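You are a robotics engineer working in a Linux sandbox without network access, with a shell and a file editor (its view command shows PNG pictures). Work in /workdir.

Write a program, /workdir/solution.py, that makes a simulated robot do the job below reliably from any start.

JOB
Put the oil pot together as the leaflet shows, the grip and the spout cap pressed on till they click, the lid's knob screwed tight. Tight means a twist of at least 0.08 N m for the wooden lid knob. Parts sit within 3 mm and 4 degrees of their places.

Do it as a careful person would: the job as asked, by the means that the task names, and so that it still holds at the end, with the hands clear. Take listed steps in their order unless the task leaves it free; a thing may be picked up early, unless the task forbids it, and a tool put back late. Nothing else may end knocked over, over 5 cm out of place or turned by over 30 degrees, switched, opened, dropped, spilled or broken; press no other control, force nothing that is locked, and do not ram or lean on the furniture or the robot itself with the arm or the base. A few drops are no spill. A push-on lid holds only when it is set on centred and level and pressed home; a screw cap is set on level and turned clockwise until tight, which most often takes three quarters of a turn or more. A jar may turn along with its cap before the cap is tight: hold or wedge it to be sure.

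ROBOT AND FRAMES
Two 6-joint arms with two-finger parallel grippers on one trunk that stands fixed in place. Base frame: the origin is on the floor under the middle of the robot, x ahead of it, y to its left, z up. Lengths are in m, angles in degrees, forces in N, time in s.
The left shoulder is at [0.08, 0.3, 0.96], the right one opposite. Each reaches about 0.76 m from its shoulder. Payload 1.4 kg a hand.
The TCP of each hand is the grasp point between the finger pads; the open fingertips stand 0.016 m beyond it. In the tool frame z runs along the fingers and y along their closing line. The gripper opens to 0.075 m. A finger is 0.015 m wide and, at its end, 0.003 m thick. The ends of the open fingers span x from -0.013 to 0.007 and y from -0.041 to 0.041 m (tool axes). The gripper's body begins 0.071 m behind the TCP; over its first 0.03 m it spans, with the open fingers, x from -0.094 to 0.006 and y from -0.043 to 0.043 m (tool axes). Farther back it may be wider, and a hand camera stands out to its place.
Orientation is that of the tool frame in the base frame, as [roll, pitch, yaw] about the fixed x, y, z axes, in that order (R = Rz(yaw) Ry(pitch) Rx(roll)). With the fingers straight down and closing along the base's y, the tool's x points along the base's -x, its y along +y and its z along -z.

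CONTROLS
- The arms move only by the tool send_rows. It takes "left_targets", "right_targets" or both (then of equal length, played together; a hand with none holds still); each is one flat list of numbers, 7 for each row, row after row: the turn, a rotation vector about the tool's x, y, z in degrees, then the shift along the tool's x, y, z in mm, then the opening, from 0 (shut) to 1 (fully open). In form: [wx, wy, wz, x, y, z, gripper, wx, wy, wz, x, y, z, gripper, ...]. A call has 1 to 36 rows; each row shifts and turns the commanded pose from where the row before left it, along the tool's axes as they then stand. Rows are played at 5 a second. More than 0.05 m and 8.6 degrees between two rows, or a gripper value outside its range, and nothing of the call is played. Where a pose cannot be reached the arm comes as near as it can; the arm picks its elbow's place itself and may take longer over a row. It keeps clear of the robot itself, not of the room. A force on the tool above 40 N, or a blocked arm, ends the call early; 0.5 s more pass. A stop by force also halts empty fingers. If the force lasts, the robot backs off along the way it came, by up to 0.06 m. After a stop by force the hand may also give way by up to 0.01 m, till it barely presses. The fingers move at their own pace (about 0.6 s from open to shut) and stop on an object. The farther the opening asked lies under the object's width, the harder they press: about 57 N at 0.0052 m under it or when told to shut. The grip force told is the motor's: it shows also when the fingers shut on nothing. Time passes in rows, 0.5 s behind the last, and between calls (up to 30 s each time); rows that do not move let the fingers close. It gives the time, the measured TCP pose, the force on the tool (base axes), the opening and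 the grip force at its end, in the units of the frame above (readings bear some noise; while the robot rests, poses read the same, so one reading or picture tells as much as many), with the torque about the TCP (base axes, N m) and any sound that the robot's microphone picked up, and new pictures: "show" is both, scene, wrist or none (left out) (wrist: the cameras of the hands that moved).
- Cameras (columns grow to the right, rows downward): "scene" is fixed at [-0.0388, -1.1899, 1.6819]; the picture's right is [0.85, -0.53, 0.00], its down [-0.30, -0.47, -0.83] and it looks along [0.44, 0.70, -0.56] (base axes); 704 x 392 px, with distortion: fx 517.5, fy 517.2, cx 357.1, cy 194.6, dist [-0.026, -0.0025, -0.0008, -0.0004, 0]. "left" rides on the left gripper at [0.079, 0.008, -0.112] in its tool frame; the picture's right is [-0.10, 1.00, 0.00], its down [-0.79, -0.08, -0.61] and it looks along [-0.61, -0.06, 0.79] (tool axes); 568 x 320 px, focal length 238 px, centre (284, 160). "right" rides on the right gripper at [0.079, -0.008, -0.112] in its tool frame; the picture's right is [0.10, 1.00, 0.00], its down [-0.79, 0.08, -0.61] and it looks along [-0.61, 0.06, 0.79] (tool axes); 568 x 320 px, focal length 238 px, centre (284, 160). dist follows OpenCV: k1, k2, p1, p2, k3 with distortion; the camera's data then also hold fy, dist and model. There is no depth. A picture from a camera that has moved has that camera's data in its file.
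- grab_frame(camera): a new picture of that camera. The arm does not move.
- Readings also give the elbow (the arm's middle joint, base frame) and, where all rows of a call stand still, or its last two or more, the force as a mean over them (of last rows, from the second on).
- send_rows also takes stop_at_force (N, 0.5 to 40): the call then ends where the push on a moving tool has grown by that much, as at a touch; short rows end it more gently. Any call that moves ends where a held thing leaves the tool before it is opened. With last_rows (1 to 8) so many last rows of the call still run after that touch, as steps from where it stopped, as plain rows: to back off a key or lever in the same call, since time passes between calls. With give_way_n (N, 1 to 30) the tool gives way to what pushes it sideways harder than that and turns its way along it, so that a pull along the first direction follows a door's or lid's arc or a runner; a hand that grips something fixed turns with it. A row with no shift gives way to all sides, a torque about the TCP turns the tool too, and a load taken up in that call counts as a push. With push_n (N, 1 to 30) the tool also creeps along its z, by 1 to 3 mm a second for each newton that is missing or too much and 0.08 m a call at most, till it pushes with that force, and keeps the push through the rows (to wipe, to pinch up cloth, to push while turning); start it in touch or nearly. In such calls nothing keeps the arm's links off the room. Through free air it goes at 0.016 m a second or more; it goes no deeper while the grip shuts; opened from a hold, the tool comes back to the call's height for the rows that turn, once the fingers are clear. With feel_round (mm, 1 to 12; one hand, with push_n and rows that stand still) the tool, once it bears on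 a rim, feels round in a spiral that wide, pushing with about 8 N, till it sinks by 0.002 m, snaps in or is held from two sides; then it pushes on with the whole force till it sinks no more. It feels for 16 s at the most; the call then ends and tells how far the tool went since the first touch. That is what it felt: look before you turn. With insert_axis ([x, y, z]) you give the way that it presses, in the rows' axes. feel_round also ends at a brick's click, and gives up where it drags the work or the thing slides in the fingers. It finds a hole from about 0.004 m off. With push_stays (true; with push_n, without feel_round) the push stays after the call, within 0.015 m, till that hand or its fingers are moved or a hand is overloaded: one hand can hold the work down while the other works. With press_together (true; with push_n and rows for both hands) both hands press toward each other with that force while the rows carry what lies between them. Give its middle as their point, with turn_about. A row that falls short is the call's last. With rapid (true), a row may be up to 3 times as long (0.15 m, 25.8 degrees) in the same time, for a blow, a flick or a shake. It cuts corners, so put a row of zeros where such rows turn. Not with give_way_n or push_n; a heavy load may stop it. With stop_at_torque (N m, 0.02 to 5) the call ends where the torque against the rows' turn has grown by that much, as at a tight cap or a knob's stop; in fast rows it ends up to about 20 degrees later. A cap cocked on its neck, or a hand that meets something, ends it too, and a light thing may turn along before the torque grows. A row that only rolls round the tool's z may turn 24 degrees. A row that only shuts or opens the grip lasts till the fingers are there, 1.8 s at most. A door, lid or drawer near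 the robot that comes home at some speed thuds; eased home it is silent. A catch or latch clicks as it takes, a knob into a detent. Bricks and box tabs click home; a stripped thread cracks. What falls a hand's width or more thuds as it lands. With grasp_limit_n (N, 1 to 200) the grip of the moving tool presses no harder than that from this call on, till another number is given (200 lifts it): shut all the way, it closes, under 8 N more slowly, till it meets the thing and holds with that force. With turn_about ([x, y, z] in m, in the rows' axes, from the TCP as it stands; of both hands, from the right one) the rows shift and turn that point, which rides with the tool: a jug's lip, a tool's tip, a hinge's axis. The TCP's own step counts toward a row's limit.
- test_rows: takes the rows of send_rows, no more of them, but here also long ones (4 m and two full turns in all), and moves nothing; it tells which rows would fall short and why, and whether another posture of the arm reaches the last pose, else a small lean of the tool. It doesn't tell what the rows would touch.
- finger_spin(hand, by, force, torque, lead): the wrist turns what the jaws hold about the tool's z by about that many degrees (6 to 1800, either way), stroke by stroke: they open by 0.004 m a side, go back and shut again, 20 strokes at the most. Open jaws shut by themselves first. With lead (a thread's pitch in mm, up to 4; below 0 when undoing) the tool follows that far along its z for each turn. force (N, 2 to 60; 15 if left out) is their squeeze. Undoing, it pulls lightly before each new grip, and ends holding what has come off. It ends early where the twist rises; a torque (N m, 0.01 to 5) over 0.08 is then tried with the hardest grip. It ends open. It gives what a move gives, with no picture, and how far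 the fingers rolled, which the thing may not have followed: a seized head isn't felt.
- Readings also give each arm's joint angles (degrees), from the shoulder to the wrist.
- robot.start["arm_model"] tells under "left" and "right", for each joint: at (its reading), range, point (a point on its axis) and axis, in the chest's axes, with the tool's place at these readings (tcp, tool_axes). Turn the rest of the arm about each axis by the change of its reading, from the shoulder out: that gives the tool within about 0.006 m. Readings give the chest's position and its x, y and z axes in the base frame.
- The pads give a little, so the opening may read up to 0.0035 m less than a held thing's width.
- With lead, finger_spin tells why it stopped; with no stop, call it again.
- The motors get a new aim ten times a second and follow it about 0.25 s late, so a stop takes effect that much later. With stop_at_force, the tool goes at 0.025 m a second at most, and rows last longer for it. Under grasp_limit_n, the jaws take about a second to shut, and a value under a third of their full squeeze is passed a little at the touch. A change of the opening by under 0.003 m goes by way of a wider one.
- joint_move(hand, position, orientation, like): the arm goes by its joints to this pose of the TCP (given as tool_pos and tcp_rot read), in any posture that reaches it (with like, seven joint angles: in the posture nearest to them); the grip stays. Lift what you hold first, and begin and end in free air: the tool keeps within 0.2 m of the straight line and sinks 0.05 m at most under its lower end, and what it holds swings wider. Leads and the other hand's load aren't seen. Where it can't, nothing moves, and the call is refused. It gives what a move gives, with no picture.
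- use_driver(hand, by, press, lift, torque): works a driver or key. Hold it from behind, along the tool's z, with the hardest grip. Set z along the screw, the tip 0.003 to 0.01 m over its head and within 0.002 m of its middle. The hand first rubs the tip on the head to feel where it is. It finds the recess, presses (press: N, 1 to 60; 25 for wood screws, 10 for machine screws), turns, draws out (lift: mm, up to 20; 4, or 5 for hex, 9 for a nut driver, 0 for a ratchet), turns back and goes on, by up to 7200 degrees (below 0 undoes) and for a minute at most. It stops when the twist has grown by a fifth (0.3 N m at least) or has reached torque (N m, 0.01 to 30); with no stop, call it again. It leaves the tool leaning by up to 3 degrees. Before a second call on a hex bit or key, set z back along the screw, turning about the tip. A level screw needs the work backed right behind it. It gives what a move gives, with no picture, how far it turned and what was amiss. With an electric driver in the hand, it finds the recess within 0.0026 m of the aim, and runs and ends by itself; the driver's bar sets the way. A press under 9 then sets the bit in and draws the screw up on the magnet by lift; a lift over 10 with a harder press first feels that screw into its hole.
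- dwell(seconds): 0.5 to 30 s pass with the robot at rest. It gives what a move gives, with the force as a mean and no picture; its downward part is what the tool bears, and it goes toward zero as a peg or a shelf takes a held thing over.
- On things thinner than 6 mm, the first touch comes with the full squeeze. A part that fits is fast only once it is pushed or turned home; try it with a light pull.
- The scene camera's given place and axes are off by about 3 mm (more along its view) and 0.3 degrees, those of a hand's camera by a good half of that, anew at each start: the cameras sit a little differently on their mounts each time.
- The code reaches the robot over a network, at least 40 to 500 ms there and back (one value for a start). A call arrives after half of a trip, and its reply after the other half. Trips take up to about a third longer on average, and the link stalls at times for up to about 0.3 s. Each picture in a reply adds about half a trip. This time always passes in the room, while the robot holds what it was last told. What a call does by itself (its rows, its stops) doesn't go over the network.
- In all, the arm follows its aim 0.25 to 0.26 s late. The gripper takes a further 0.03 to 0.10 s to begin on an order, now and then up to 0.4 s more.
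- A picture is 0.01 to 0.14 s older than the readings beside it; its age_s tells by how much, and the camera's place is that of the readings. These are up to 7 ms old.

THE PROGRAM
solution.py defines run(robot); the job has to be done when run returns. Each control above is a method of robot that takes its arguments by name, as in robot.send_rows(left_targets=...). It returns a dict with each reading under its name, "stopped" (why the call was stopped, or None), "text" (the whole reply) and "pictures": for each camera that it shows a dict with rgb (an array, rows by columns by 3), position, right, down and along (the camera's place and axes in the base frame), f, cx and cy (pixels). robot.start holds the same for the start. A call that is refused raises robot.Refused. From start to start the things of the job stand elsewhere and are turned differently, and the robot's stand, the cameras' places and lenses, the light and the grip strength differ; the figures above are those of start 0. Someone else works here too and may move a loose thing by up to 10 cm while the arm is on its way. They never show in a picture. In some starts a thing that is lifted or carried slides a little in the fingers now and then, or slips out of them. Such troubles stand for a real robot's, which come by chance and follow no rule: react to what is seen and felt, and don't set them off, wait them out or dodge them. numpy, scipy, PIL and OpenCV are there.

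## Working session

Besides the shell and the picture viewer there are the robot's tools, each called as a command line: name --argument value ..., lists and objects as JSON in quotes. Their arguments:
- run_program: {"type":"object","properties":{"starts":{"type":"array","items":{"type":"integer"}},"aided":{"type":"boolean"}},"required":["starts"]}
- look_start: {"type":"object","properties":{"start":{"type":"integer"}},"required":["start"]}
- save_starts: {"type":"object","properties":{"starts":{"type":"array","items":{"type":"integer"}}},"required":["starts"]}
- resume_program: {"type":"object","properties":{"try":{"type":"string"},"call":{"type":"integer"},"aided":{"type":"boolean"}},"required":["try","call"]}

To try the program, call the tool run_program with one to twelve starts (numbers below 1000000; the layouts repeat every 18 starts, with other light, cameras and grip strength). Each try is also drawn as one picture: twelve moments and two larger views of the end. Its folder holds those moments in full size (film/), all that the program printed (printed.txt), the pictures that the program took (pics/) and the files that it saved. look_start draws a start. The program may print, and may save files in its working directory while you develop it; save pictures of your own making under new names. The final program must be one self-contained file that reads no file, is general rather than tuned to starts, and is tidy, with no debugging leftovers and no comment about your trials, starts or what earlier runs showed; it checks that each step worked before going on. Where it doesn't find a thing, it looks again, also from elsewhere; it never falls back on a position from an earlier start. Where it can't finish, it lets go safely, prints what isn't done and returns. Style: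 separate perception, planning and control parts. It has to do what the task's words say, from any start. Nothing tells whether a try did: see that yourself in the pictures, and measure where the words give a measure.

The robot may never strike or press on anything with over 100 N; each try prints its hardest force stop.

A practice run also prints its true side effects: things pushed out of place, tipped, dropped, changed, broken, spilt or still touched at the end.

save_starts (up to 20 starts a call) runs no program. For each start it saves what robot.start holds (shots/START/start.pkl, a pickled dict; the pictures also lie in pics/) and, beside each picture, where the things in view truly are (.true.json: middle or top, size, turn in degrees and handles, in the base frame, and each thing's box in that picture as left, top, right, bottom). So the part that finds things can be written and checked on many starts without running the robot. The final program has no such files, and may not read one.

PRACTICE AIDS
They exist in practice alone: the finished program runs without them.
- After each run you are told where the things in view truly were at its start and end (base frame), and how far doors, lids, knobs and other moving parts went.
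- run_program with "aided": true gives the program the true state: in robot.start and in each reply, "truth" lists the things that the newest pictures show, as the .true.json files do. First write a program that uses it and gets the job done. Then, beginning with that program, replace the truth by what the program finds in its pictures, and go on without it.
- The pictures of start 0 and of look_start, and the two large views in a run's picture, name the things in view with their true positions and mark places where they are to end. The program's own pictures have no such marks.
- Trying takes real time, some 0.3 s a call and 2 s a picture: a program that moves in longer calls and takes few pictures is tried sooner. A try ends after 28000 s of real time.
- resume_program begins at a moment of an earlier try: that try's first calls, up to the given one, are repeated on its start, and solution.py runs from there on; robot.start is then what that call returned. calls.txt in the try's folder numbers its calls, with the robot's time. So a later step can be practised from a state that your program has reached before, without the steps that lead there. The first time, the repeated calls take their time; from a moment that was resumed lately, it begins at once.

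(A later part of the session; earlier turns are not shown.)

```bash
cd /workdir && wc src/* && cat src/a_geometry.py src/i_job.py
```

```text
   292   1655  12649 src/a_geometry.py
    95    712   5169 src/b_shapes.py
   285   1882  14778 src/c_vision.py
   176    957   8673 src/d_filter.py
   391   2497  21285 src/e_scene.py
   359   2537  19316 src/f_planning.py
   188    971   8537 src/g_arm.py
   148    704   7118 src/h_lookout.py
   333   1677  15944 src/i_job.py
  2267  13592 113469 total
"""Assemble the strainer oil pot in the leaflet's order.

Geometry:   rigid transforms, the arms' kinematics and the shapes of the parts.
Perception: fits the shapes to picture edges; one filter holds the parts' poses and the arms' errors.
Planning:   chooses hands, grasps and paths that are in reach and clear of things.
Control:    moves the hands, and carries out and checks the steps of the job.
"""
import contextlib
import copy
import functools
import itertools
import re
from collections import namedtuple

import cv2
import numpy as np
from scipy.ndimage import gaussian_filter1d, maximum_filter1d
from scipy.spatial import ConvexHull, cKDTree
from scipy.spatial.transform import Rotation

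# ======================================================================================
# Geometry
# ======================================================================================

MM = 0.001
DEG = np.pi / 180
UP = np.array([0.0, 0.0, 1.0])
HANDS = ("left", "right")
FULL_OPENING = 0.075
BOARD_TOP = 0.788
COUNTER_TOP = 0.780

# What the job allows and asks.
ALLOWED_SHIFT = 3 * MM
ALLOWED_TURN = 4 * DEG
TIGHT_TWIST = 0.08


def skew(v):
    return np.array([[0.0, -v[2], v[1]], [v[2], 0.0, -v[0]], [-v[1], v[0], 0.0]])


def rotation(vector):
    return cv2.Rodrigues(np.asarray(vector, float))[0]


def rotation_vector(matrix):
    return Rotation.from_matrix(matrix).as_rotvec()


def frame(position=(0.0, 0.0, 0.0), axes=np.eye(3)):
    pose = np.eye(4)
    pose[:3, :3], pose[:3, 3] = axes, position
    return pose


def upright(position, yaw=0.0):
    return frame(position, rotation(UP * yaw))


def inverse(pose):
    return frame(-pose[:3, :3].T @ pose[:3, 3], pose[:3, :3].T)


def apply(pose, points):
    return np.asarray(points) @ pose[:3, :3].T + pose[:3, 3]


def step_to_pose(step):
    return frame(step[:3], rotation(step[3:]))


def pose_to_step(pose):
    return np.r_[pose[:3, 3], rotation_vector(pose[:3, :3])]


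def adjoint(pose):
    """Carries a small shift and turn from the pose's own axes to those of its parent."""
    axes = pose[:3, :3]
    return np.block([[axes, skew(pose[:3, 3]) @ axes], [np.zeros((3, 3)), axes]])


def shifted(pose, shift):
    return frame(pose[:3, 3] + shift, pose[:3, :3])


def raised(pose, height):
    return shifted(pose, UP * height)


def turned(pose, centre, angle):
    """The pose turned about the upright axis through the centre."""
    return upright(centre, angle) @ shifted(pose, -centre)


def yaw_of(pose):
    return np.arctan2(pose[1, 0] - pose[0, 1], pose[0, 0] + pose[1, 1])


def tilt_of(pose):
    return np.arccos(np.clip(pose[2, 2], -1, 1))


def wrapped(angle):
    return (angle + np.pi) % (2 * np.pi) - np.pi


def length(vectors):
    return np.linalg.norm(vectors, axis=-1)


def other_hand(hand):
    return HANDS[1 - HANDS.index(hand)]


class Chain:
    """Forward and inverse kinematics of one arm, from the model that the robot gives."""

    JOINTS = [0, 1, 3, 4, 5, 6]

    def __init__(self, start, hand):
        model = start["arm_model"][hand]
        chest = frame(start["chest position"], np.transpose(start["chest axes"]))
        self.home = np.radians(model["at"])[self.JOINTS]
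        self.limits = np.radians(model["range"])[self.JOINTS]
        self.limits[2, 0] = 24 * DEG  # the elbow stays short of straight
        self.points = apply(chest, model["point"])[self.JOINTS]
        axes = np.array(model["axis"])[self.JOINTS] @ chest[:3, :3].T
        self.axes = axes / length(axes)[:, None]
        self.tool = step_to_pose(pose_to_step(chest @ frame(model["tcp"], np.transpose(model["tool_axes"]))))
        self.base = self.points[0]
        wrist = self.points[5] + self.axes[5] * (self.axes[5] @ (self.points[4] - self.points[5]))
        self.wrist = apply(inverse(self.tool), wrist)
        self.links = length(np.diff([*self.points[1:4], wrist], axis=0))
        self.signs = np.sign(self.angles(self.forward(self.home + 0.05)[0]) - self.angles(self.tool))
        self.zero = self.home - self.signs * self.angles(self.tool)

    def forward(self, joints):
        """The tool's pose, and each joint's twist and place in the base frame."""
        turn, shift = np.eye(3), np.zeros(3)
        points, axes = np.empty((6, 3)), np.empty((6, 3))
        for i in range(6):
            points[i], axes[i] = turn @ self.points[i] + shift, turn @ self.axes[i]
            turn = turn @ rotation(self.axes[i] * (joints[i] - self.home[i]))
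            shift = points[i] - turn @ self.points[i]
        return frame(shift, turn) @ self.tool, np.vstack([np.cross(points, axes).T, axes.T]), points

    def bearing(self, point):
        return np.arctan2(point[1] - self.base[1], point[0] - self.base[0])

    def solve(self, pose):
        """Joint angles that give this pose; out of reach, those of the arm stretched toward it."""
        return self.zero + self.signs * self.angles(pose)

    def angles(self, pose):
        upper, fore, last = self.links
        wrist, shoulder = apply(pose, self.wrist) - self.base, self.points[1] - self.base
        bearing = np.arctan2(wrist[1], wrist[0])
        out, side, up = rotation(-UP * bearing) @ pose[:3, :3]
        pitch = np.arctan2(-up[2], out[2])
        hinge = -np.sin(pitch) * out - np.cos(pitch) * up
        ahead = length(wrist[:2]) - length(shoulder[:2]) - last * np.cos(pitch)
        above = wrist[2] - shoulder[2] + last * np.sin(pitch)
        bend = np.arccos(np.clip((ahead ** 2 + above ** 2 - upper ** 2 - fore ** 2) / (2 * upper * fore), -1, 1))
        stoop = np.arctan2(ahead, above) - np.arctan2(fore * np.sin(bend), upper + fore * np.cos(bend))
        return np.array([bearing, stoop, bend, pitch - stoop - bend, np.arcsin(np.clip(side[2], -1, 1)),
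                         np.arctan2(hinge[1], hinge[0])])

    def room(self, joints):
        """How far the joints are from their nearest limit."""
        return min((joints - self.limits[:, 0]).min(), (self.limits[:, 1] - joints).min())


BOARD, RED, WOOD, CREAM, STEEL, BLACK, HOLE, ROOM = range(8)


class Shape:
    """A part as turned profiles about upright axes, level plates and a thin red ring, given in mm.

    The part's origin is the middle of its foot. A profile is (x of its axis, corners); it runs
    outward along the bottom and back along the top, each corner being (radius, height, material
    of the face that ends there). A plate is (x from, x to, y from, y to, height).
    A ring is (radius, height, width).
    """

    def __init__(self, profiles, plates=(), ring=None):
        faces = [(x, a[0], a[1], b[0] - a[0], b[1] - a[1] or 0.05, b[2])
                 for x, corners in profiles for a, b in zip(corners, corners[1:])]
        self.x, self.r, self.z, self.dr, self.dz = np.array(faces)[:, :5].T * MM
        self.material = np.array(faces)[:, 5].astype(int)
        self.plates = np.reshape(plates, (-1, 5)) * MM
        self.ring = None if ring is None else np.array(ring) * MM
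        self.radius = self.r.max()
        self.height = (self.z + self.dz).max()
        self.extent = max((np.abs(self.x) + self.r).max(), np.abs(self.plates[:, :4]).max(initial=0) + MM)
        self.design = profiles, plates, ring
        self.body = Shape([item for item in profiles if item[0] == 0], ring=ring) if plates else self

    def carrying(self, riders):
        """The shape together with the round bodies of others, each given with the place (m) of its foot."""
        profiles, plates, ring = self.design
        more = [(round(foot[0] / MM, 1), [(r, z + foot[2] / MM, material) for r, z, material in rider.design[0][0][1]])
                for rider, foot in riders]
        return Shape(profiles + more, plates, ring)

    def distance(self, points):
        """How far the points are from the shape's skin."""
        out, up = np.hypot(points[:, :1] - self.x, points[:, 1:2]) - self.r, points[:, 2:] - self.z
        along = np.clip((out * self.dr + up * self.dz) / (self.dr ** 2 + self.dz ** 2), 0, 1)
        nearest = np.hypot(out - along * self.dr, up - along * self.dz).min(1)
        for x0, x1, y0, y1, z in self.plates:
            nearest = np.minimum(nearest, length(points - np.clip(points, [x0, y0, z], [x1, y1, z])))
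        return nearest

    def skin(self, count=24):
        """Points on the shape's rims and corners."""
        angle = np.linspace(0, 2 * np.pi, count, endpoint=False)[:, None]
        rims = np.stack([self.x + self.r * np.cos(angle), self.r * np.sin(angle), self.z + 0 * angle], -1)
        corners = [(x, y, plate[4]) for plate in self.plates for x in plate[:2] for y in plate[2:4]]
        return np.vstack([rims.reshape(-1, 3), np.reshape(corners, (-1, 3))])

    def cast(self, origin, rays):
        """How far along each ray it first meets the shape, and the material there."""
        depth, material = np.full(len(rays), np.inf), np.full(len(rays), BOARD)
        to_middle = UP * self.height / 2 - origin
        close = length(np.cross(rays, to_middle)) < length(rays) * np.hypot(self.extent, self.height / 2)
        if not close.any():
            return depth, material
        dx, dy, dz = rays[close].T[:, :, None]
        ox, oy, oz = origin[0] - self.x, origin[1], origin[2] - self.z
        slope = self.dr / self.dz
        radius = self.r + slope * oz
        a = dx * dx + dy * dy - (slope * dz) ** 2
        b = ox * dx + oy * dy - radius * slope * dz
        with np.errstate(invalid="ignore", divide="ignore"):
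            root = np.sqrt(b * b - a * (ox * ox + oy * oy - radius * radius))
            t = np.stack([(-b - root) / a, (-b + root) / a])
            along = (oz + t * dz) / self.dz
            t = np.where((t > 0) & (along >= 0) & (along <= 1), t, np.inf).min(0)
            flat = (self.plates[:, 4] - origin[2]) / dz
        px, py = origin[0] + flat * dx, origin[1] + flat * dy
        x0, x1, y0, y1 = self.plates[:, :4].T
        t = np.hstack([t, np.where((flat > 0) & (px > x0) & (px < x1) & (py > y0) & (py < y1), flat, np.inf)])
        depth[close] = t.min(1)
        material[close] = np.r_[self.material, [STEEL] * len(self.plates)][t.argmin(1)]
        return depth, np.where(np.isfinite(depth), material, BOARD)

    def outline(self, eye, spacing):
        """Points and tangents of all that may show as an edge from the eye, and which lie on the ring."""
        normal = np.stack([self.dz, -self.dr]) / np.hypot(self.dr, self.dz)
        pieces = []

        def circle(x, r, z):
            angle = np.linspace(0, 2 * np.pi, max(8, int(2 * np.pi * r / spacing)), endpoint=False)
            out = np.c_[np.cos(angle), np.sin(angle), 0 * angle]
            return r * out + [x, 0, z], out

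        def line(a, b):
            count = int(round(length(b - a) / spacing))
            share = (np.arange(count)[:, None] + 0.5) / max(count, 1)
            pieces.append((a + share * (b - a), np.tile((b - a) / length(b - a), (count, 1))))

        for i, (x, r, z) in enumerate(zip(self.x, self.r, self.z)):
            if r > 0 and (self.ring is None or length(self.ring[:2] - [r, z]) > self.ring[2]):
                points, out = circle(x, r, z)
                outward, upward = ((eye - points) * out).sum(1), eye[2] - z
                before, after = (normal[0, k] * outward + normal[1, k] * upward > 0 for k in (i - 1, i))
                marked = self.material[i] != self.material[i - 1] or normal[:, i] @ normal[:, i - 1] < 0.85
                keep = (before != after) | (before & marked)
                pieces.append((points[keep], np.cross(UP, out[keep])))
            if abs(normal[0, i]) > 0.05:
                cosine = (r - normal[1, i] * (eye[2] - z) / normal[0, i]) / np.hypot(eye[0] - x, eye[1])
                for side in (-1, 1) if abs(cosine) < 1 else ():
                    angle = np.arctan2(eye[1], eye[0] - x) + side * np.arccos(cosine)
                    out = np.array([np.cos(angle), np.sin(angle), 0])
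                    line(r * out + [x, 0, z], (r + self.dr[i]) * out + [x, 0, z + self.dz[i]])
        for x0, x1, y0, y1, z in self.plates:
            corners = np.array([[x0, y0, z], [x1, y0, z], [x1, y1, z], [x0, y1, z]])
            for k in range(4):
                line(corners[k - 1], corners[k])
        plain = sum(len(piece[0]) for piece in pieces)
        if self.ring is not None:
            points, out = circle(0, *self.ring[:2])
            pieces.append((points, np.cross(UP, out)))
        points, tangents = (np.vstack(column) for column in zip(*pieces))
        return points, tangents, np.arange(len(points)) >= plain


def profile(material, *corners, x=0):
    return x, [(corner + (material,))[:3] for corner in corners]


# ======================================================================================
# Control: the job
# ======================================================================================

class Job:
    """The steps of the leaflet. Each step's method does one move and tells whether the step is then done."""

    ATTEMPTS = 16

    def __init__(self, robot):
        self.troubles = (Setback, robot.Refused)
        self.scene = Scene({hand: Chain(robot.start, hand) for hand in HANDS})
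        self.scene.note(robot.start)
        self.arms = {hand: Arm(robot, self.scene, hand) for hand in HANDS}
        self.lookout = Lookout(robot, self.scene, self.arms)
        self.slides = []  # the parts that have been shifted where they sit
        self.screwed = 0.0  # how far the knob has turned freely

    # Taking

    def check_unmoved(self, name, before, verdicts):
        """Gives up the move unless the part is still about where it was."""
        scene = self.scene
        step = pose_to_step(inverse(before) @ scene.pose(name)) * [1, 1, 1, 0.05, 0.05, 0.05]
        if scene.stack_verdict(name, verdicts) is False or length(step) > 0.012 or scene.root(name) in scene.unsure:
            scene.doubt(name)
            raise Setback(f"the {name} is not where it was")

    def reach_round(self, name, stop, carry):
        """Brings the open fingers round the part, looking at it on the way. Gives the arm."""
        if carry.hand is None:
            raise Setback(f"neither hand can get at the {name}")
        scene, arm = self.scene, self.arms[carry.hand]
        self.lookout.park(other_hand(arm.hand))
        arm.travel(raised(stop.pose @ carry.pick, stop.rise), stop.opening)
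        overlap = apply(stop.pose, SHAPES[name].skin())[:, 2].max() - apply(stop.pose @ carry.pick, TIP_CORNERS)[:, 2].min()
        clear = min(overlap + 0.012, stop.rise)
        for heights in ([clear], [clear, 0.012]):
            self.check_unmoved(name, stop.pose, self.lookout.look(arm.hand))
            tool = scene.pose(name) @ carry.pick
            arm.follow([raised(tool, height) for height in heights], stride=0.012)
        if arm.sink(tool) > 2 * MM:  # a finger has met something beside the part
            arm.ease()
            arm.settle(raised(tool, 0.009), attempts=4)
            arm.set_fingers(PINCHES[name].width + 2 * TIGHT_PLAY)
            arm.sink(tool)
        arm.ease()
        arm.settle(tool, 1.2 * MM, 2 * MM, 4)
        if length(arm.error(tool)[:3]) > 5 * MM:
            scene.doubt(name)
            raise Setback(f"the fingers do not get round the {name}")
        return arm

    def grasp(self, name, stop, carry):
        """Shuts the fingers on the part. Gives the arm, and the part's pose in the hand as the pads square it."""
        arm = self.reach_round(name, stop, carry)
        arm.pinch(name)
        error = pose_to_step(inverse(arm.pose) @ self.scene.pose(name) @ carry.pick)
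        return arm, step_to_pose(error * [1, 0, 1, 0, 1, 0]) @ inverse(carry.pick)

    def take(self, name):
        stop, carry = plan_taking(self.scene, name)
        arm, hold = self.grasp(name, stop, carry)
        self.scene.pick_up(name, arm.hand, hold)
        arm.rise(stop.rise)
        self.lookout.look(arm.hand)

    # Putting

    def approach(self, name, stop):
        """Carries the held part to over the stop. Gives the turn that it has there about its own axis."""
        arm = self.arms[self.scene.carrier[name]]
        tool = stop.best((arm.hand, 0))[1]
        self.lookout.park(other_hand(arm.hand))
        arm.travel(raised(stop.pose @ tool, stop.rise))
        self.scene.slacken(name)
        return upright((0, 0, 0), yaw_of(tool @ self.scene.local[name]))

    def put_down(self, name, pose):
        """Sets the held part on the board."""
        scene, arm = self.scene, self.arms[self.scene.carrier[name]]
        if pose is None:
            raise Setback(f"the {name} cannot be put down as it is held")
        spin = self.approach(name, Stop(scene, name, pose, LIFT, RELEASE, holding(scene, name)))
        self.lookout.look(arm.hand)
        tool = pose @ spin @ inverse(scene.local[name])
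        arm.follow([raised(tool, 0.012)], stride=0.012)
        if arm.sink(raised(tool, -MM)) > 7 * MM:
            raise Setback(f"something is under the {name}")
        scene.leave_on_board(name)
        arm.release(name, LIFT)
        self.lookout.look(arm.hand)

    def line_up(self, name, stop):
        """Holds the part just over its seat. Gives the tool's pose with the part home, and the cameras that watch."""
        scene, arm, seat = self.scene, self.arms[self.scene.carrier[name]], SEATS[name]
        pot = scene.pose("pot")
        spin = self.approach(name, stop)
        scene.loosen("pot", spread(1, 0, 0, 0.5))
        self.check_unmoved("pot", pot, self.lookout.look(arm.hand))
        cameras = self.lookout.watch(arm.hand, raised(seat_pose(scene, name), seat.depth)[:3, 3])
        for watching in (cameras[1:], cameras):
            for camera in watching:
                self.lookout.look(camera)
            self.check_unmoved("pot", pot, {})
            tool = seat_pose(scene, name) @ spin @ inverse(scene.local[name])
            if length(arm.error(raised(tool, seat.depth + 0.008))[:3]) > 0.012:
                arm.follow([raised(tool, seat.depth + 0.010)], stride=0.012)
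            arm.settle(raised(tool, seat.depth + 0.006), 0.8 * MM, 2.5 * MM)
            scene.slacken(name, 0.3)
        return tool, cameras

    def press_on(self, arm, name, tool):
        """Slides the part onto its post, and presses harder and harder till it clicks.

        The push slants toward the pot's foot, so that the pot does not tip.
        """
        if arm.sink(raised(tool, -4 * MM)) > 0.012 and not arm.clicked:
            raise Setback(f"the {name} does not go on")
        touching, point = arm.reading.pose, self.scene.pose(name)[:3, 3]
        slant = -UP - 0.3 * np.sign(SEATS[name].foot[0]) * self.scene.pose("pot")[:3, 0]
        for force in (3, 4.5, 6, 7.5, 9, 11, 13, 16):
            if not arm.clicked and length(arm.error(tool)[:3]) < (4 + force / 2) * MM:  # any farther, the pot is giving way
                arm.move([arm.pressing(touching, point, slant * force)], stride=0.01)
        if not arm.clicked:
            raise Setback(f"the {name} did not click")

    def lower_in(self, arm, name, tool):
        """Lowers the part into its seat, or as far as there is room to open the fingers."""
        space, opening = Space(self.scene, arm.hand, [name]), PINCHES[name].width + 2 * RELEASE
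        heights = np.arange(22 if name == "cartridge" else 0) * MM
        short = max((height for height in heights if space.gap(raised(tool, height), opening) < 2 * MM), default=0)
        tool = raised(tool, 0.8 * MM if name in LOOSE else short)  # pressing would push what has play aside
        if arm.sink(tool) > SEATS[name].proud:
            raise Setback(f"the {name} does not go in")
        if name in LOOSE:
            arm.settle(tool, attempts=4)

    def put_on(self, name, stop):
        scene, arm = self.scene, self.arms[self.scene.carrier[name]]
        tool, cameras = self.line_up(name, stop)
        try:
            (self.press_on if name in CLICKING else self.lower_in)(arm, name, tool)
        except Setback:
            if not arm.clicked:
                scene.loosen("pot", spread(3, 0, 0, 4))
                arm.ease()
                arm.rise(max(arm.error(tool)[2] + SEATS[name].depth, 0) + 0.018)
                raise
        scene.leave_on_pot(name)
        arm.release(name, max(SEATS[name].depth + arm.error(tool)[2], 0.03))
        if not any([self.lookout.look(camera).get(name) for camera in cameras] + [arm.clicked]):
            if not self.lookout.inspect(name):
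                scene.lose(name)

    def is_seated(self, name):
        scene = self.scene
        if scene.root(name) != "pot":
            return False
        if name in CLICKING:
            return any(arm.clicked for arm in self.arms.values())
        return (scene.local[name][2, 3] - SEATS[name].foot[2] < SEATS[name].proud
                and tilt_of(scene.local[name]) < (8 if name == "knob" else 3.5) * DEG)

    # Shifting

    def slide(self, name):
        """Sets a part straight where it sits, pinching its handle. Tells whether a hand could get at that."""
        scene, handle = self.scene, HANDLES[name]
        stop = Stop(scene, handle, scene.pose(handle), 0.03, PINCHES[handle].play)
        carry = plan_carry(handle, stop, stop)
        if carry.hand is None:
            return False
        arm, hold = self.grasp(handle, stop, carry)
        try:
            tool = scene.pose("pot") @ plan_straightening(scene, name) @ inverse(hold)
            way = arm.error(tool)[:3] * [1, 1, 0]
            beyond = shifted(tool, way / length(way) * 1.5 * MM * (name == "lid"))  # takes the strainer along
            arm.nudge(0.9 * arm.error(beyond), stride=0.004)
            for goal in (beyond, tool):
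                arm.settle(goal, 0.6 * MM)
        finally:
            scene.leave_shifted(name, arm.pose @ hold)
            arm.release(handle, stop.rise)
        return True

    def push_tab(self):
        """Turns the strainer straight by pushing its tab with one fingertip. Tells whether a hand could get at it."""
        scene = self.scene
        way = -np.sign(scene.misfit("strainer")[5])
        hand, touch = plan_push(scene, way)
        if hand is None:
            return False
        arm, start = self.arms[hand], shifted(touch, [-way * RUN_UP, 0, 0])
        self.lookout.park(other_hand(hand))
        arm.travel(raised(scene.pose("strainer") @ start, 0.025), FULL_OPENING)
        self.lookout.look(hand)
        arm.settle(raised(scene.pose("strainer") @ start, 0.016), 1.5 * MM, 3 * MM)
        if arm.sink(scene.pose("strainer") @ start) > 3 * MM:
            raise Setback("the finger does not get beside the strainer's tab")
        straight = scene.pose("pot") @ frame(foot_on_pot("strainer") + [way * 1.5 * MM, 0, 0])  # it shifts by its play
        arm.nudge(0.8 * arm.error(straight @ touch), stride=0.003)
        arm.settle(straight @ touch, MM, 2.5 * MM, 4)
        scene.leave_shifted("strainer", straight)
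        arm.nudge(arm.error(straight @ start))
        arm.rise(0.025)
        return True

    # Screwing

    def stroke(self, arm, middle, angle, force, pace, **options):
        """Grips the knob anew and turns it, pressing the lid down so that it holds still. Tells whether it stopped."""
        scene = self.scene
        axis = seat_pose(scene, "knob")[:3, 3]
        start = turned(shifted(middle, axis + UP * 2 * MM), axis, angle / 2)
        back = wrapped(yaw_of(arm.pose @ inverse(start)))
        arm.set_fingers(PINCHES["knob"].width + 2 * PINCHES["knob"].play)
        arm.follow([turned(start, axis, turn) for turn in np.linspace(back, 0, int(abs(back) / (7.5 * DEG)) + 2)[1:]], rest=1)
        arm.settle(start, 1.2 * MM, 2 * MM, 3)
        arm.pinch("knob")
        scene.stir()
        scene.loosen("pot", spread(0.4, 0, 0, 0.4))
        self.lookout.look(arm.hand)
        axis = scene.pose("knob")[:3, 3]
        inward = np.clip(2 * (scene.pose("pot")[:3, 3] - axis), -5 * MM, 5 * MM) * [1, 1, 0]
        return arm.twist(axis, angle, inward, force, pace, **options)

    def screw(self):
        """Turns the knob till it is snug, and gives it the last twist. Tells whether it is tight."""
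        scene = self.scene
        hand, middle, sweep = plan_strokes(scene)
        if hand is None:
            raise Setback("neither hand can turn the knob")
        stop = Stop(scene, "knob", scene.pose("knob"), 0.03, PINCHES["knob"].play)
        arm = self.reach_round("knob", stop, Carry(0, hand, inverse(stop.pose) @ shifted(middle, stop.pose[:3, 3])))
        try:
            for _ in range(round(1440 * DEG / sweep)):
                if not self.stroke(arm, middle, sweep, 7, 5 * DEG, stop_at_torque=0.05):
                    self.screwed += sweep
                elif self.screwed > 180 * DEG:  # a knob that stops sooner is cocked rather than snug
                    self.stroke(arm, middle, 26 * DEG, 13, 2 * DEG)
                    if self.stroke(arm, middle, 20 * DEG, 13, 1.5 * DEG, stop_at_torque=TIGHT_TWIST):
                        return True
            return False
        finally:
            scene.stir()
            scene.loosen("pot", spread(1.5, 0, 0, 1.5))
            arm.release("knob", stop.rise)

    # The steps

    def mount(self, name):
        scene = self.scene
        self.lookout.locate("pot")
        self.lookout.locate(name)
        if self.is_seated(name):
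            return name != "strainer" or self.square_up(0.7, "strainer")
        if scene.carrier[name] not in HANDS:
            self.take(name)
        holds = holding(scene, name)
        stop = seat_stop(scene, name, holds)
        if plan_carry(name, stop, stop).hand:
            self.put_on(name, stop)
        else:
            self.put_down(name, plan_relay(scene, name, None, holds)[1])
        return False

    def tighten(self):
        return self.mount("knob") and self.screw()

    def square_up(self, share, *names):
        """Straightens a part that is off by over this share of what the job allows; each time the share grows."""
        scene = self.scene
        self.lookout.locate("pot")
        self.lookout.inspect_top()
        for name in names:
            off = scene.offset(name) > min(share + 0.1 * self.slides.count(name), 1)
            if off and (self.slide(name) or name == "strainer" and self.push_tab()):
                self.slides.append(name)
                return False
        return all(scene.offset(name) < 1 for name in names)

    def withdraw(self):
        """Sets down what is still held, and takes the hands clear."""
        for hand in HANDS:
            name = self.scene.held_by(hand)
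            if name:
                self.put_down(name, plan_aside(self.scene, name))
        for hand in HANDS:
            self.lookout.park(hand)
        return True

    def recover(self):
        """After a setback: notes what has slipped out of the fingers, and backs the hands off."""
        for arm in self.arms.values():
            name = self.scene.held_by(arm.hand)
            self.scene.mishaps[arm.hand].append(arm.reading.joints)
            with contextlib.suppress(*self.troubles):
                if name in CLICKING and arm.clicked:
                    self.scene.leave_on_pot(name)
                    arm.release(name, SEATS[name].depth)
                elif name and not arm.holds(name):
                    self.scene.lose(name)
                arm.back_off()

    def attempt(self, step):
        """Repeats the step, recovering from setbacks, till it is done. Tells whether it is."""
        for arm in self.arms.values():
            arm.clicked = False
            self.scene.mishaps[arm.hand].clear()
        for _ in range(self.ATTEMPTS):
            try:
                if step():
                    return True
            except self.troubles as trouble:
                print(f"Setback: {trouble}.")
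                self.recover()
        return False

    def run(self):
        steps = [("find the parts", self.lookout.survey)]
        steps += [(f"put the {name} on", functools.partial(self.mount, name)) for name in SEATS]
        steps += [("screw the knob tight", self.tighten),
                  ("set the strainer and the lid straight", functools.partial(self.square_up, 0.55, "strainer", "lid"))]
        while steps and self.attempt(steps[0][1]):
            print(f"Done: {steps.pop(0)[0]}.")
        if not self.attempt(self.withdraw):
            steps.append(("take the hands clear", None))
        print("Not done: " + "; ".join(text for text, _ in steps) + "." if steps else "The oil pot is put together.")


def run(robot):
    Job(robot).run()
```

```bash
cd /workdir && cat src/b_shapes.py src/g_arm.py src/h_lookout.py
```

```text
def bore(radius, depth):
    return (0, depth), (radius, depth, HOLE), (radius, 0, HOLE)


SHAPES = {
    "pot": Shape([profile(CREAM, (0, 0), (55, 0), (57.9, 3), (57.9, 99), (56, 99), (56, 3), (0, 3)),
                  profile(STEEL, (0, 0), (4.6, 0), (4.6, 17), (12, 17), (12, 21.6), (4.8, 21.6), (4.8, 60.4),
                          (0, 60.4), x=97),
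                  profile(CREAM, (0, 60), (7.6, 60), (7.6, 78.3), (11, 78.3), (11, 82.3), (7, 82.3), (7, 91.5),
                          (5.6, 93.3), (4.4, 93.3), (0, 93.3, BLACK), x=-84.2)],
                 plates=[(57, 88, -8, 8, 19.3)], ring=(57, 98.9, 3)),
    "cup": Shape([profile(RED, (0, 0), (30.4, 0), (30.4, 32), (51.4, 32), (52.6, 33.7), (52.6, 57.6), (59.6, 57.6),
                          (59.6, 58.6), (51.4, 58.6), (51.4, 78), (50.6, 78), (50.6, 32.6), (30, 32.4), (30, 1),
                          (0, 1))]),
    "cartridge": Shape([profile(CREAM, (0, 0), (25, 0), (27.9, 2), (27.9, 9), (27.9, 34.3, BLACK), (27.9, 40.5),
                                (0, 40.5))]),
    "strainer": Shape([profile(STEEL, (0, 0), (29.5, 0), (48.4, 23), (55.5, 23), (55.5, 23.7), (47.6, 23.7),
                               (30.9, 2.2), (0, 2.2))], plates=[(-11.2, 11.2, -82, -54, 23.7)]),
    "grip": Shape([profile(WOOD, *bore(5, 40), (13.9, 0), (13.9, 60.8), (9.1, 66), (0, 66))]),
    "knob": Shape([profile(WOOD, *bore(3, 10), (10.6, 0), (10.6, 12), (16.9, 13), (16.9, 22), (13, 26), (0, 26))]),
    "cap": Shape([profile(RED, *bore(7.5, 12), (10.9, 0), (10.9, 15.7), (9.1, 18), (0, 18))]),
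    "lid": Shape([profile(CREAM, (0, 0), (43, 0), (43, 8.1), (55.4, 8.1), (11.7, 16.3), (11.7, 25.6, STEEL),
                          (2.8, 25.6, STEEL), (2.8, 35, STEEL), (0, 35, STEEL))], ring=(55.4, 8.1, 2)),
}

# Where each part goes, in the leaflet's order: on which part, the place of its foot there, how far it slides in,
# and how proud it may seem to stand once it is set on.
Seat = namedtuple("Seat", "carrier foot depth proud")
SEATS = {name: Seat(carrier, np.array([x, 0, z]) * MM, depth * MM, proud * MM) for name, carrier, x, z, depth, proud in (
    ("grip", "pot", 97, 21.6, 39, 3), ("cap", "pot", -84.2, 82.3, 11, 3), ("cup", "pot", 0, 44, 56, 4),
    ("cartridge", "cup", 0, 4, 74, 6), ("strainer", "cup", 0, 55.6, 23, 3), ("lid", "strainer", 0, 18.8, 6, 3),
    ("knob", "lid", 0, 25.6, 9.4, 6))}
CLICKING = ("grip", "cap")
LOOSE = ("cup", "strainer", "lid")
HANDLES = {"strainer": "strainer", "lid": "knob"}  # what is pinched to shift a part where it sits


def foot_on_pot(name):
    return np.zeros(3) if name == "pot" else SEATS[name].foot + foot_on_pot(SEATS[name].carrier)


# Cuts through a finger from its tip back, in tool axes (mm): z, the far edge's x and the thickness.
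FINGER_CUTS = np.array([(16, -6, 2.5), (-10, -30, 6), (-30, -53, 13.5), (-50, -92, 21), (-70, -94, 21)]) * MM
FINGER_EDGE = 6.5 * MM
TIP_CORNERS = np.array([(x, 0, FINGER_CUTS[0, 0]) for x in (FINGER_CUTS[0, 1], FINGER_EDGE)])
PAD = np.array([-1, 0, 11]) * MM
PALM = np.array(list(itertools.product((-94, 4), (-44, 44), (-62, -100)))) * MM
MOTOR = np.array(list(itertools.product((-74, -14), (-30, 30), (-100, -200)))) * MM
CAMERA = np.array([79, 0, -112]) * MM


def hand_pieces(opening):
    """The hand as convex pieces of eight corners, the fingertips first."""
    fingers = [np.array([((cut[1], FINGER_EDGE)[near], side * (opening / 2 + outer * cut[2]), cut[0])
                         for near in (0, 1) for outer in (0, 1) for cut in FINGER_CUTS[i:i + 2]])
               for i in range(len(FINGER_CUTS) - 1) for side in (-1, 1)]
    return fingers + [PALM, MOTOR]


def cube(half):
    return np.array(list(itertools.product((-half, half), repeat=3)))


class Hull:
    """A dark body made of convex pieces, each given by its corners."""

    def __init__(self, pieces):
        planes = [np.unique(ConvexHull(piece).equations.round(6), axis=0) for piece in pieces]
        self.first = np.cumsum([0] + [len(some) for some in planes[:-1]])
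        self.planes = np.vstack(planes) - [0, 0, 0, 1.5 * MM]

    def cast(self, origin, rays):
        """How far along each ray it first meets the body, and the material there."""
        closing = rays @ self.planes[:, :3].T + 1e-12
        t = -(self.planes[:, :3] @ origin + self.planes[:, 3]) / closing
        enter = np.maximum.reduceat(np.where(closing < 0, t, -np.inf), self.first, axis=1)
        leave = np.minimum.reduceat(np.where(closing > 0, t, np.inf), self.first, axis=1)
        depth = np.where((enter > 0) & (enter < leave), enter, np.inf).min(1)
        return depth, np.where(np.isfinite(depth), BLACK, BOARD)


class Backdrop:
    """What shows behind all else: the board, given by its lowest and highest x and y, and the room."""

    DEPTH = 100.0

    def __init__(self, board):
        self.low, self.high = board[0] + 6 * MM, board[1] - 6 * MM

    def cast(self, origin, rays):
        spots = origin[:2] + rays[:, :2] * (BOARD_TOP - origin[2]) / np.minimum(rays[:, 2:], -1e-9)
        on_board = ((spots > self.low) & (spots < self.high)).all(1)
        return np.full(len(rays), self.DEPTH), np.where(on_board, BOARD, ROOM)


# ======================================================================================
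# Control: the arms
# ======================================================================================

class Setback(Exception):
    """A step went wrong in a way that a fresh attempt may mend."""


class Arm:
    """Moves one hand to true poses, allowing for the errors of its readings and its soft joints."""

    STIFFNESS = np.array([80, 80, 80, 40, 10, 10])  # N m for each radian that a joint lags
    TOUCH = 0.012  # the lag of a hand that has met something

    def __init__(self, robot, scene, hand):
        self.robot, self.scene, self.hand = robot, scene, hand
        self.aim = self.reading.pose
        self.opening = FULL_OPENING
        self.reply, self.clicked = None, False

    @property
    def reading(self):
        return self.scene.readings[self.hand]

    @property
    def pose(self):
        return self.scene.pose(self.hand)

    @property
    def lag(self):
        """How far the hand is held off its aim; it presses the harder the farther that is."""
        return (self.reading.pose - self.aim)[:3, 3]

    def play(self, aims, rest=0, stride=0.03, swing=8 * DEG, **options):
        """Sends the commanded pose through the aims. Gives why it was stopped, or None."""
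        rows, reached = [], []
        for aim in aims:
            start = reached[-1] if reached else self.aim
            step = pose_to_step(inverse(start) @ aim)
            count = int(max(length(step[:3]) / stride, length(step[3:]) / swing)) + 1
            reached += [start @ step_to_pose(step * (k + 1) / count) for k in range(count)]
        reached += [reached[-1] if reached else self.aim] * rest
        for before, after in zip([self.aim] + reached, reached):
            step = pose_to_step(inverse(before) @ after)
            rows.append([*step[3:] / DEG, *step[:3] / MM, self.opening / FULL_OPENING])
        for first in range(0, len(rows), 36):
            targets = {self.hand + "_targets": np.ravel(rows[first:first + 36]).tolist()}
            self.reply = self.robot.send_rows(**targets, **options)
            self.scene.note(self.reply)
            self.clicked |= re.search("heard:.*(snap|click)", self.reply["text"]) is not None
            self.aim = reached[:first + 36][-1]
            if self.reply["stopped"] or "out of reach" in self.reply["text"]:
                self.aim = self.reading.pose
                return self.reply["stopped"] or f"the {self.hand} hand is at the end of its reach"
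        return None

    def move(self, aims, **options):
        stopped = self.play(aims, **options)
        if stopped:
            raise Setback(stopped)

    def follow(self, path, rest=2, **options):
        self.move([self.scene.aim_for(self.hand, pose) for pose in path], rest=rest, **options)

    def picture(self):
        """A picture from the hand's camera, taken at rest."""
        for _ in range(4):
            before = self.reading.pose
            self.play([], rest=1, show="wrist")
            if length((self.reading.pose - before)[:3, 3]) < 1.2 * MM:
                break
        return self.reply["pictures"][self.hand]

    def travel(self, goal, opening=None):
        """Goes to the pose by a clear route, with the fingers set to the opening on the way."""
        opening = self.opening if opening is None else min(opening, FULL_OPENING)
        path = Space(self.scene, self.hand).route(goal, max(opening, self.reading.opening))
        if path is None:
            raise Setback(f"the {self.hand} hand has no clear way")
        self.opening = opening
        self.follow(path, rest=3)
        if length(self.lag) > 0.012:
            self.aim = self.reading.pose
            self.follow([goal])

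    def error(self, goal):
        """The shift and turn (base axes) that the hand lacks to the goal."""
        pose = self.pose
        return np.r_[(goal - pose)[:3, 3], rotation_vector(goal[:3, :3] @ pose[:3, :3].T)]

    def nudge(self, step, stride=0.008, **options):
        """Shifts and turns the aim so that the hand truly moves by this step (base axes)."""
        pose = self.pose
        goal = frame(pose[:3, 3] + step[:3], rotation(step[3:]) @ pose[:3, :3])
        change = inverse(self.scene.aim_for(self.hand, pose)) @ self.scene.aim_for(self.hand, goal)
        self.move([self.aim @ change], stride=stride, **options)

    def rise(self, height):
        top = self.pose[2, 3] + height
        for _ in range(2):
            if top - self.pose[2, 3] > min(height / 2, 0.008):
                self.nudge(np.r_[UP * (top - self.pose[2, 3]), 0, 0, 0], rest=1)

    def settle(self, goal, level=0.8 * MM, height=1.5 * MM, attempts=8):
        """Corrects the aim till the hand truly rests at the goal."""
        for _ in range(attempts):
            error = self.error(goal)
            there = length(error[:2]) < level and abs(error[2]) < height and length(error[3:]) < 0.8 * DEG
            if there or length(self.lag) > 0.014:
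                return
            self.nudge(error * min(0.8, 0.006 / length(error[:3])))

    def sink(self, goal, near=0.8 * MM):
        """Feels its way straight down till it is so near the goal or bears on something. Gives the height left."""
        for _ in range(60):
            error = self.error(goal)
            left, bearing = -error[2], self.lag[2] > 0.006
            if self.lag[2] > self.TOUCH or left < near:
                break
            down = np.clip(left / 2, 3 * MM if bearing else min(left, 2 * MM), 6 * MM)
            self.nudge(np.r_[0.6 * error[:2], 0, 0.5 * error[3:]] * (0.4 if bearing else 1) - np.r_[UP * down, 0, 0, 0])
        return -self.error(goal)[2]

    def pressing(self, reading, point, force):
        """The aim that makes a hand, which is read at this pose, bear on the point with the force (base axes)."""
        chain = self.scene.chains[self.hand]
        joints = chain.solve(reading)
        tool, twists, _ = chain.forward(joints)
        torques = twists.T @ np.r_[force, np.cross(point, force)]
        return chain.forward(joints + torques / self.STIFFNESS)[0] @ inverse(tool) @ reading

    def press(self, point, force):
        self.move([self.pressing(self.reading.pose, point, -UP * force)], stride=0.01)

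    def ease(self):
        """Stops pressing."""
        if self.lag[2] > 4.5 * MM or length(self.lag[:2]) > 4.5 * MM:
            self.press(self.pose[:3, 3], 0.5)

    def twist(self, axis, angle, shift, force, pace, **options):
        """Turns the hand clockwise about an upright axis, pressing down and shifting it on the way.

        Tells whether the growing torque stopped it.
        """
        start, count = self.pose, int(angle / pace) + 1
        self.press(axis, force)
        path = [shifted(turned(start, axis, -angle * share), shift * share) for share in np.arange(1, count + 1) / count]
        aims = [self.pressing(self.scene.aim_for(self.hand, pose), axis, -UP * force) for pose in path]
        stopped = self.play(aims, **options)
        if stopped and "torque" not in stopped:
            raise Setback(stopped)
        self.ease()
        return bool(stopped)

    def set_fingers(self, opening, **options):
        self.opening = min(opening, FULL_OPENING)
        self.play([], rest=2, **options)

    def holds(self, name):
        width = PINCHES[name].width
        return self.opening == 0 and max(width - 5 * MM, 1.3 * MM) < self.reading.opening < width + 5 * MM

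    def pinch(self, name):
        opening = self.opening
        self.set_fingers(0.0, grasp_limit_n=40)
        if not self.holds(name):
            self.set_fingers(opening)
            self.scene.doubt(name)
            raise Setback(f"the fingers missed the {name}")

    def release(self, name, rise):
        """Stops pressing, opens the fingers a little and lifts them off the part."""
        with contextlib.suppress(Setback):
            self.ease()
        self.set_fingers(PINCHES[name].width + 2 * (RELEASE if name == "cartridge" else 0.005))
        self.rise(rise)

    def back_off(self):
        """Stops pressing and rises till the hand, and what it holds, are clear of things."""
        self.ease()
        space, height = Space(self.scene, self.hand, other_arm=False), 0.0
        while (height < 0.1 and space.gap(raised(self.pose, height), self.reading.opening) < 0.012
               and np.isfinite(space.strain(raised(self.pose, height + 0.005), DEG))):
            height += 0.005
        if height:
            self.rise(height)


# ======================================================================================
# Control: looking
# ======================================================================================

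class Lookout:
    """Moves the cameras about till the scene knows where a part is."""

    def __init__(self, robot, scene, arms):
        self.robot, self.scene, self.arms = robot, scene, arms

    def picture(self, camera):
        picture = self.arms[camera].picture() if camera in HANDS else self.robot.grab_frame(camera=camera)["pictures"][camera]
        for arm in self.arms.values():
            name = self.scene.held_by(arm.hand)
            if name and not arm.holds(name):
                raise Setback(f"the {name} has slipped out of the fingers")
        return self.scene.add_view(camera, picture)

    def look(self, camera):
        return self.scene.study(self.picture(camera))

    def park(self, hand):
        """Takes an empty hand out of the way."""
        arm, pose = self.arms[hand], rest_pose(self.scene.chains[hand])
        if length(arm.error(pose)[:3]) > 0.03 and not self.scene.held_by(hand):
            arm.travel(pose)

    def view_from(self, hand, target, distance, preference):
        """Brings the hand's camera to a view of the target. Tells whether there was one."""
        arm, space = self.arms[hand], Space(self.scene, hand)
        opening = arm.reading.opening if self.scene.held_by(hand) else FULL_OPENING
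        for tool in itertools.islice(space.viewpoints(target, distance, opening, preference), 3):
            if space.route(tool, opening) is not None:
                arm.travel(tool, None if self.scene.held_by(hand) else opening)
                return True
        return False

    def watch(self, hand, target):
        """Sets the other hand's camera to see the target past this hand's fingers. Gives the cameras that watch it."""
        own = np.arctan2(*self.scene.pose(hand)[1::-1, 0])

        def preference(heading, lean):
            return 6 * (abs(np.cos(heading - own)) - 0.55) ** 2 + 2 * abs(lean - 35 * DEG)

        return [hand, other_hand(hand)][:1 + self.view_from(other_hand(hand), target, 0.24, preference)]

    def close_views(self, target):
        """Takes pictures of the target from one side after another."""
        scene = self.scene
        for hand in sorted(HANDS, key=lambda hand: bool(scene.held_by(hand)) + length(scene.chains[hand].base - target)):
            bearing = scene.chains[hand].bearing(target)
            for turn, slant, distance in ((0, 15, 0.18), (55, 25, 0.17), (-55, 25, 0.17)):
                def preference(heading, lean):
                    return 2 * abs(heading - bearing - turn * DEG) + 2 * abs(lean - slant * DEG)

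                self.park(other_hand(hand))
                if self.view_from(hand, target, distance, preference):
                    yield self.picture(hand)

    def wide_views(self):
        """Takes pictures of the whole worktop, one after another."""
        for hand in HANDS:
            self.park(hand)
        yield self.picture("scene")
        for hand, arm in self.arms.items():
            if not self.scene.held_by(hand):
                for pose in survey_poses(self.scene, hand):
                    if Space(self.scene, hand).route(pose, FULL_OPENING) is not None:
                        arm.travel(pose, FULL_OPENING)
                        yield self.picture(hand)
                self.park(hand)

    def survey(self):
        """Raises the hands, and finds the board and as many of the parts as show."""
        scene, views = self.scene, []
        for hand, arm in self.arms.items():
            arm.follow([shifted(arm.pose, [-0.02, 0, max(0.95 - arm.pose[2, 3], 0)]), rest_pose(scene.chains[hand])])
        for view in self.wide_views():
            views.append(view)
            scene.find_board()
        if scene.board is None:
            raise Setback("the board is not in sight")
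        for view in views:
            scene.study(view)
            scene.search_missing(view, 15, 0.7)
        scene.study(views[0])
        scene.find_board()
        for steepest, view in itertools.product((15, 180), views[1:]):
            scene.search_missing(view, steepest, 0.55)
        for name in list(scene.unsure):
            scene.unsure[name] = scene.views.index(views[0])
            scene.make_sure(name)
        return True

    def seek(self, name):
        """Looks for a missing part: first where it last was, then all over the worktop."""
        scene = self.scene
        last = scene.pose(name) if name in scene.local else scene.dropped.get(name)
        spots = [] if last is None else [scene.floor(last[:3, 3])]
        if spots and name == "pot":
            spots = [apply(last, UP * SHAPES[name].height)]
        elif spots and scene.is_over_seat(name, last):
            spots.insert(0, self.top_of(name))
        close = [itertools.islice(self.close_views(spot), 3) for spot in spots]
        first = len(scene.views)
        for view in itertools.chain(*close, self.wide_views()):
            scene.study(view)
            if not scene.is_missing(name) or scene.search_seat(view, name) or scene.search(view, name, scene.worktop(name), 180):
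                return
        if not any(scene.search(view, name, scene.worktop(name), 180, 0.4) for view in scene.views[first:]):
            scene.decoys.clear()
            raise Setback(f"the {name} is not in sight")

    def locate(self, name):
        """Makes sure where the part is, and how it stands or lies."""
        scene = self.scene
        if scene.is_missing(name):
            self.seek(name)
        views = self.close_views(scene.middle(name))
        while not scene.make_sure(name):
            view = next(views, None)
            if view is not None:
                scene.study(view)
            if view is None or scene.is_missing(name):
                scene.disbelieve(name)
                raise Setback(f"the {name} cannot be made out")

    def top_of(self, name):
        """Where to look to see the part on the pot, and the strainer's tab with it."""
        aside = 0.035 if name in ("strainer", "lid") else 0.0
        return apply(self.scene.pose("pot"), foot_on_pot(name) + [0, -aside, SHAPES[name].height * (1 - 0.7 * (name == "lid"))])

    def inspect(self, name, count=2):
        """Measures anew how the part sits on the pot. Gives the pictures, up to so many, that showed it there."""
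        views = itertools.islice(self.close_views(self.top_of(name)), count + 2)
        return list(itertools.islice((view for view in views if self.scene.study(view).get(name)), count))

    def inspect_top(self):
        """Measures anew which way the strainer's tab points and, once the lid is on, how that sits."""
        scene, first = self.scene, len(self.scene.views)
        if scene.root("lid") == "pot":
            seen = self.inspect("lid", 4) and scene.find_turn("strainer", scene.views[first:])
        else:
            seen = self.inspect("strainer")
        if not seen:
            raise Setback("the top of the pot cannot be made out")
```

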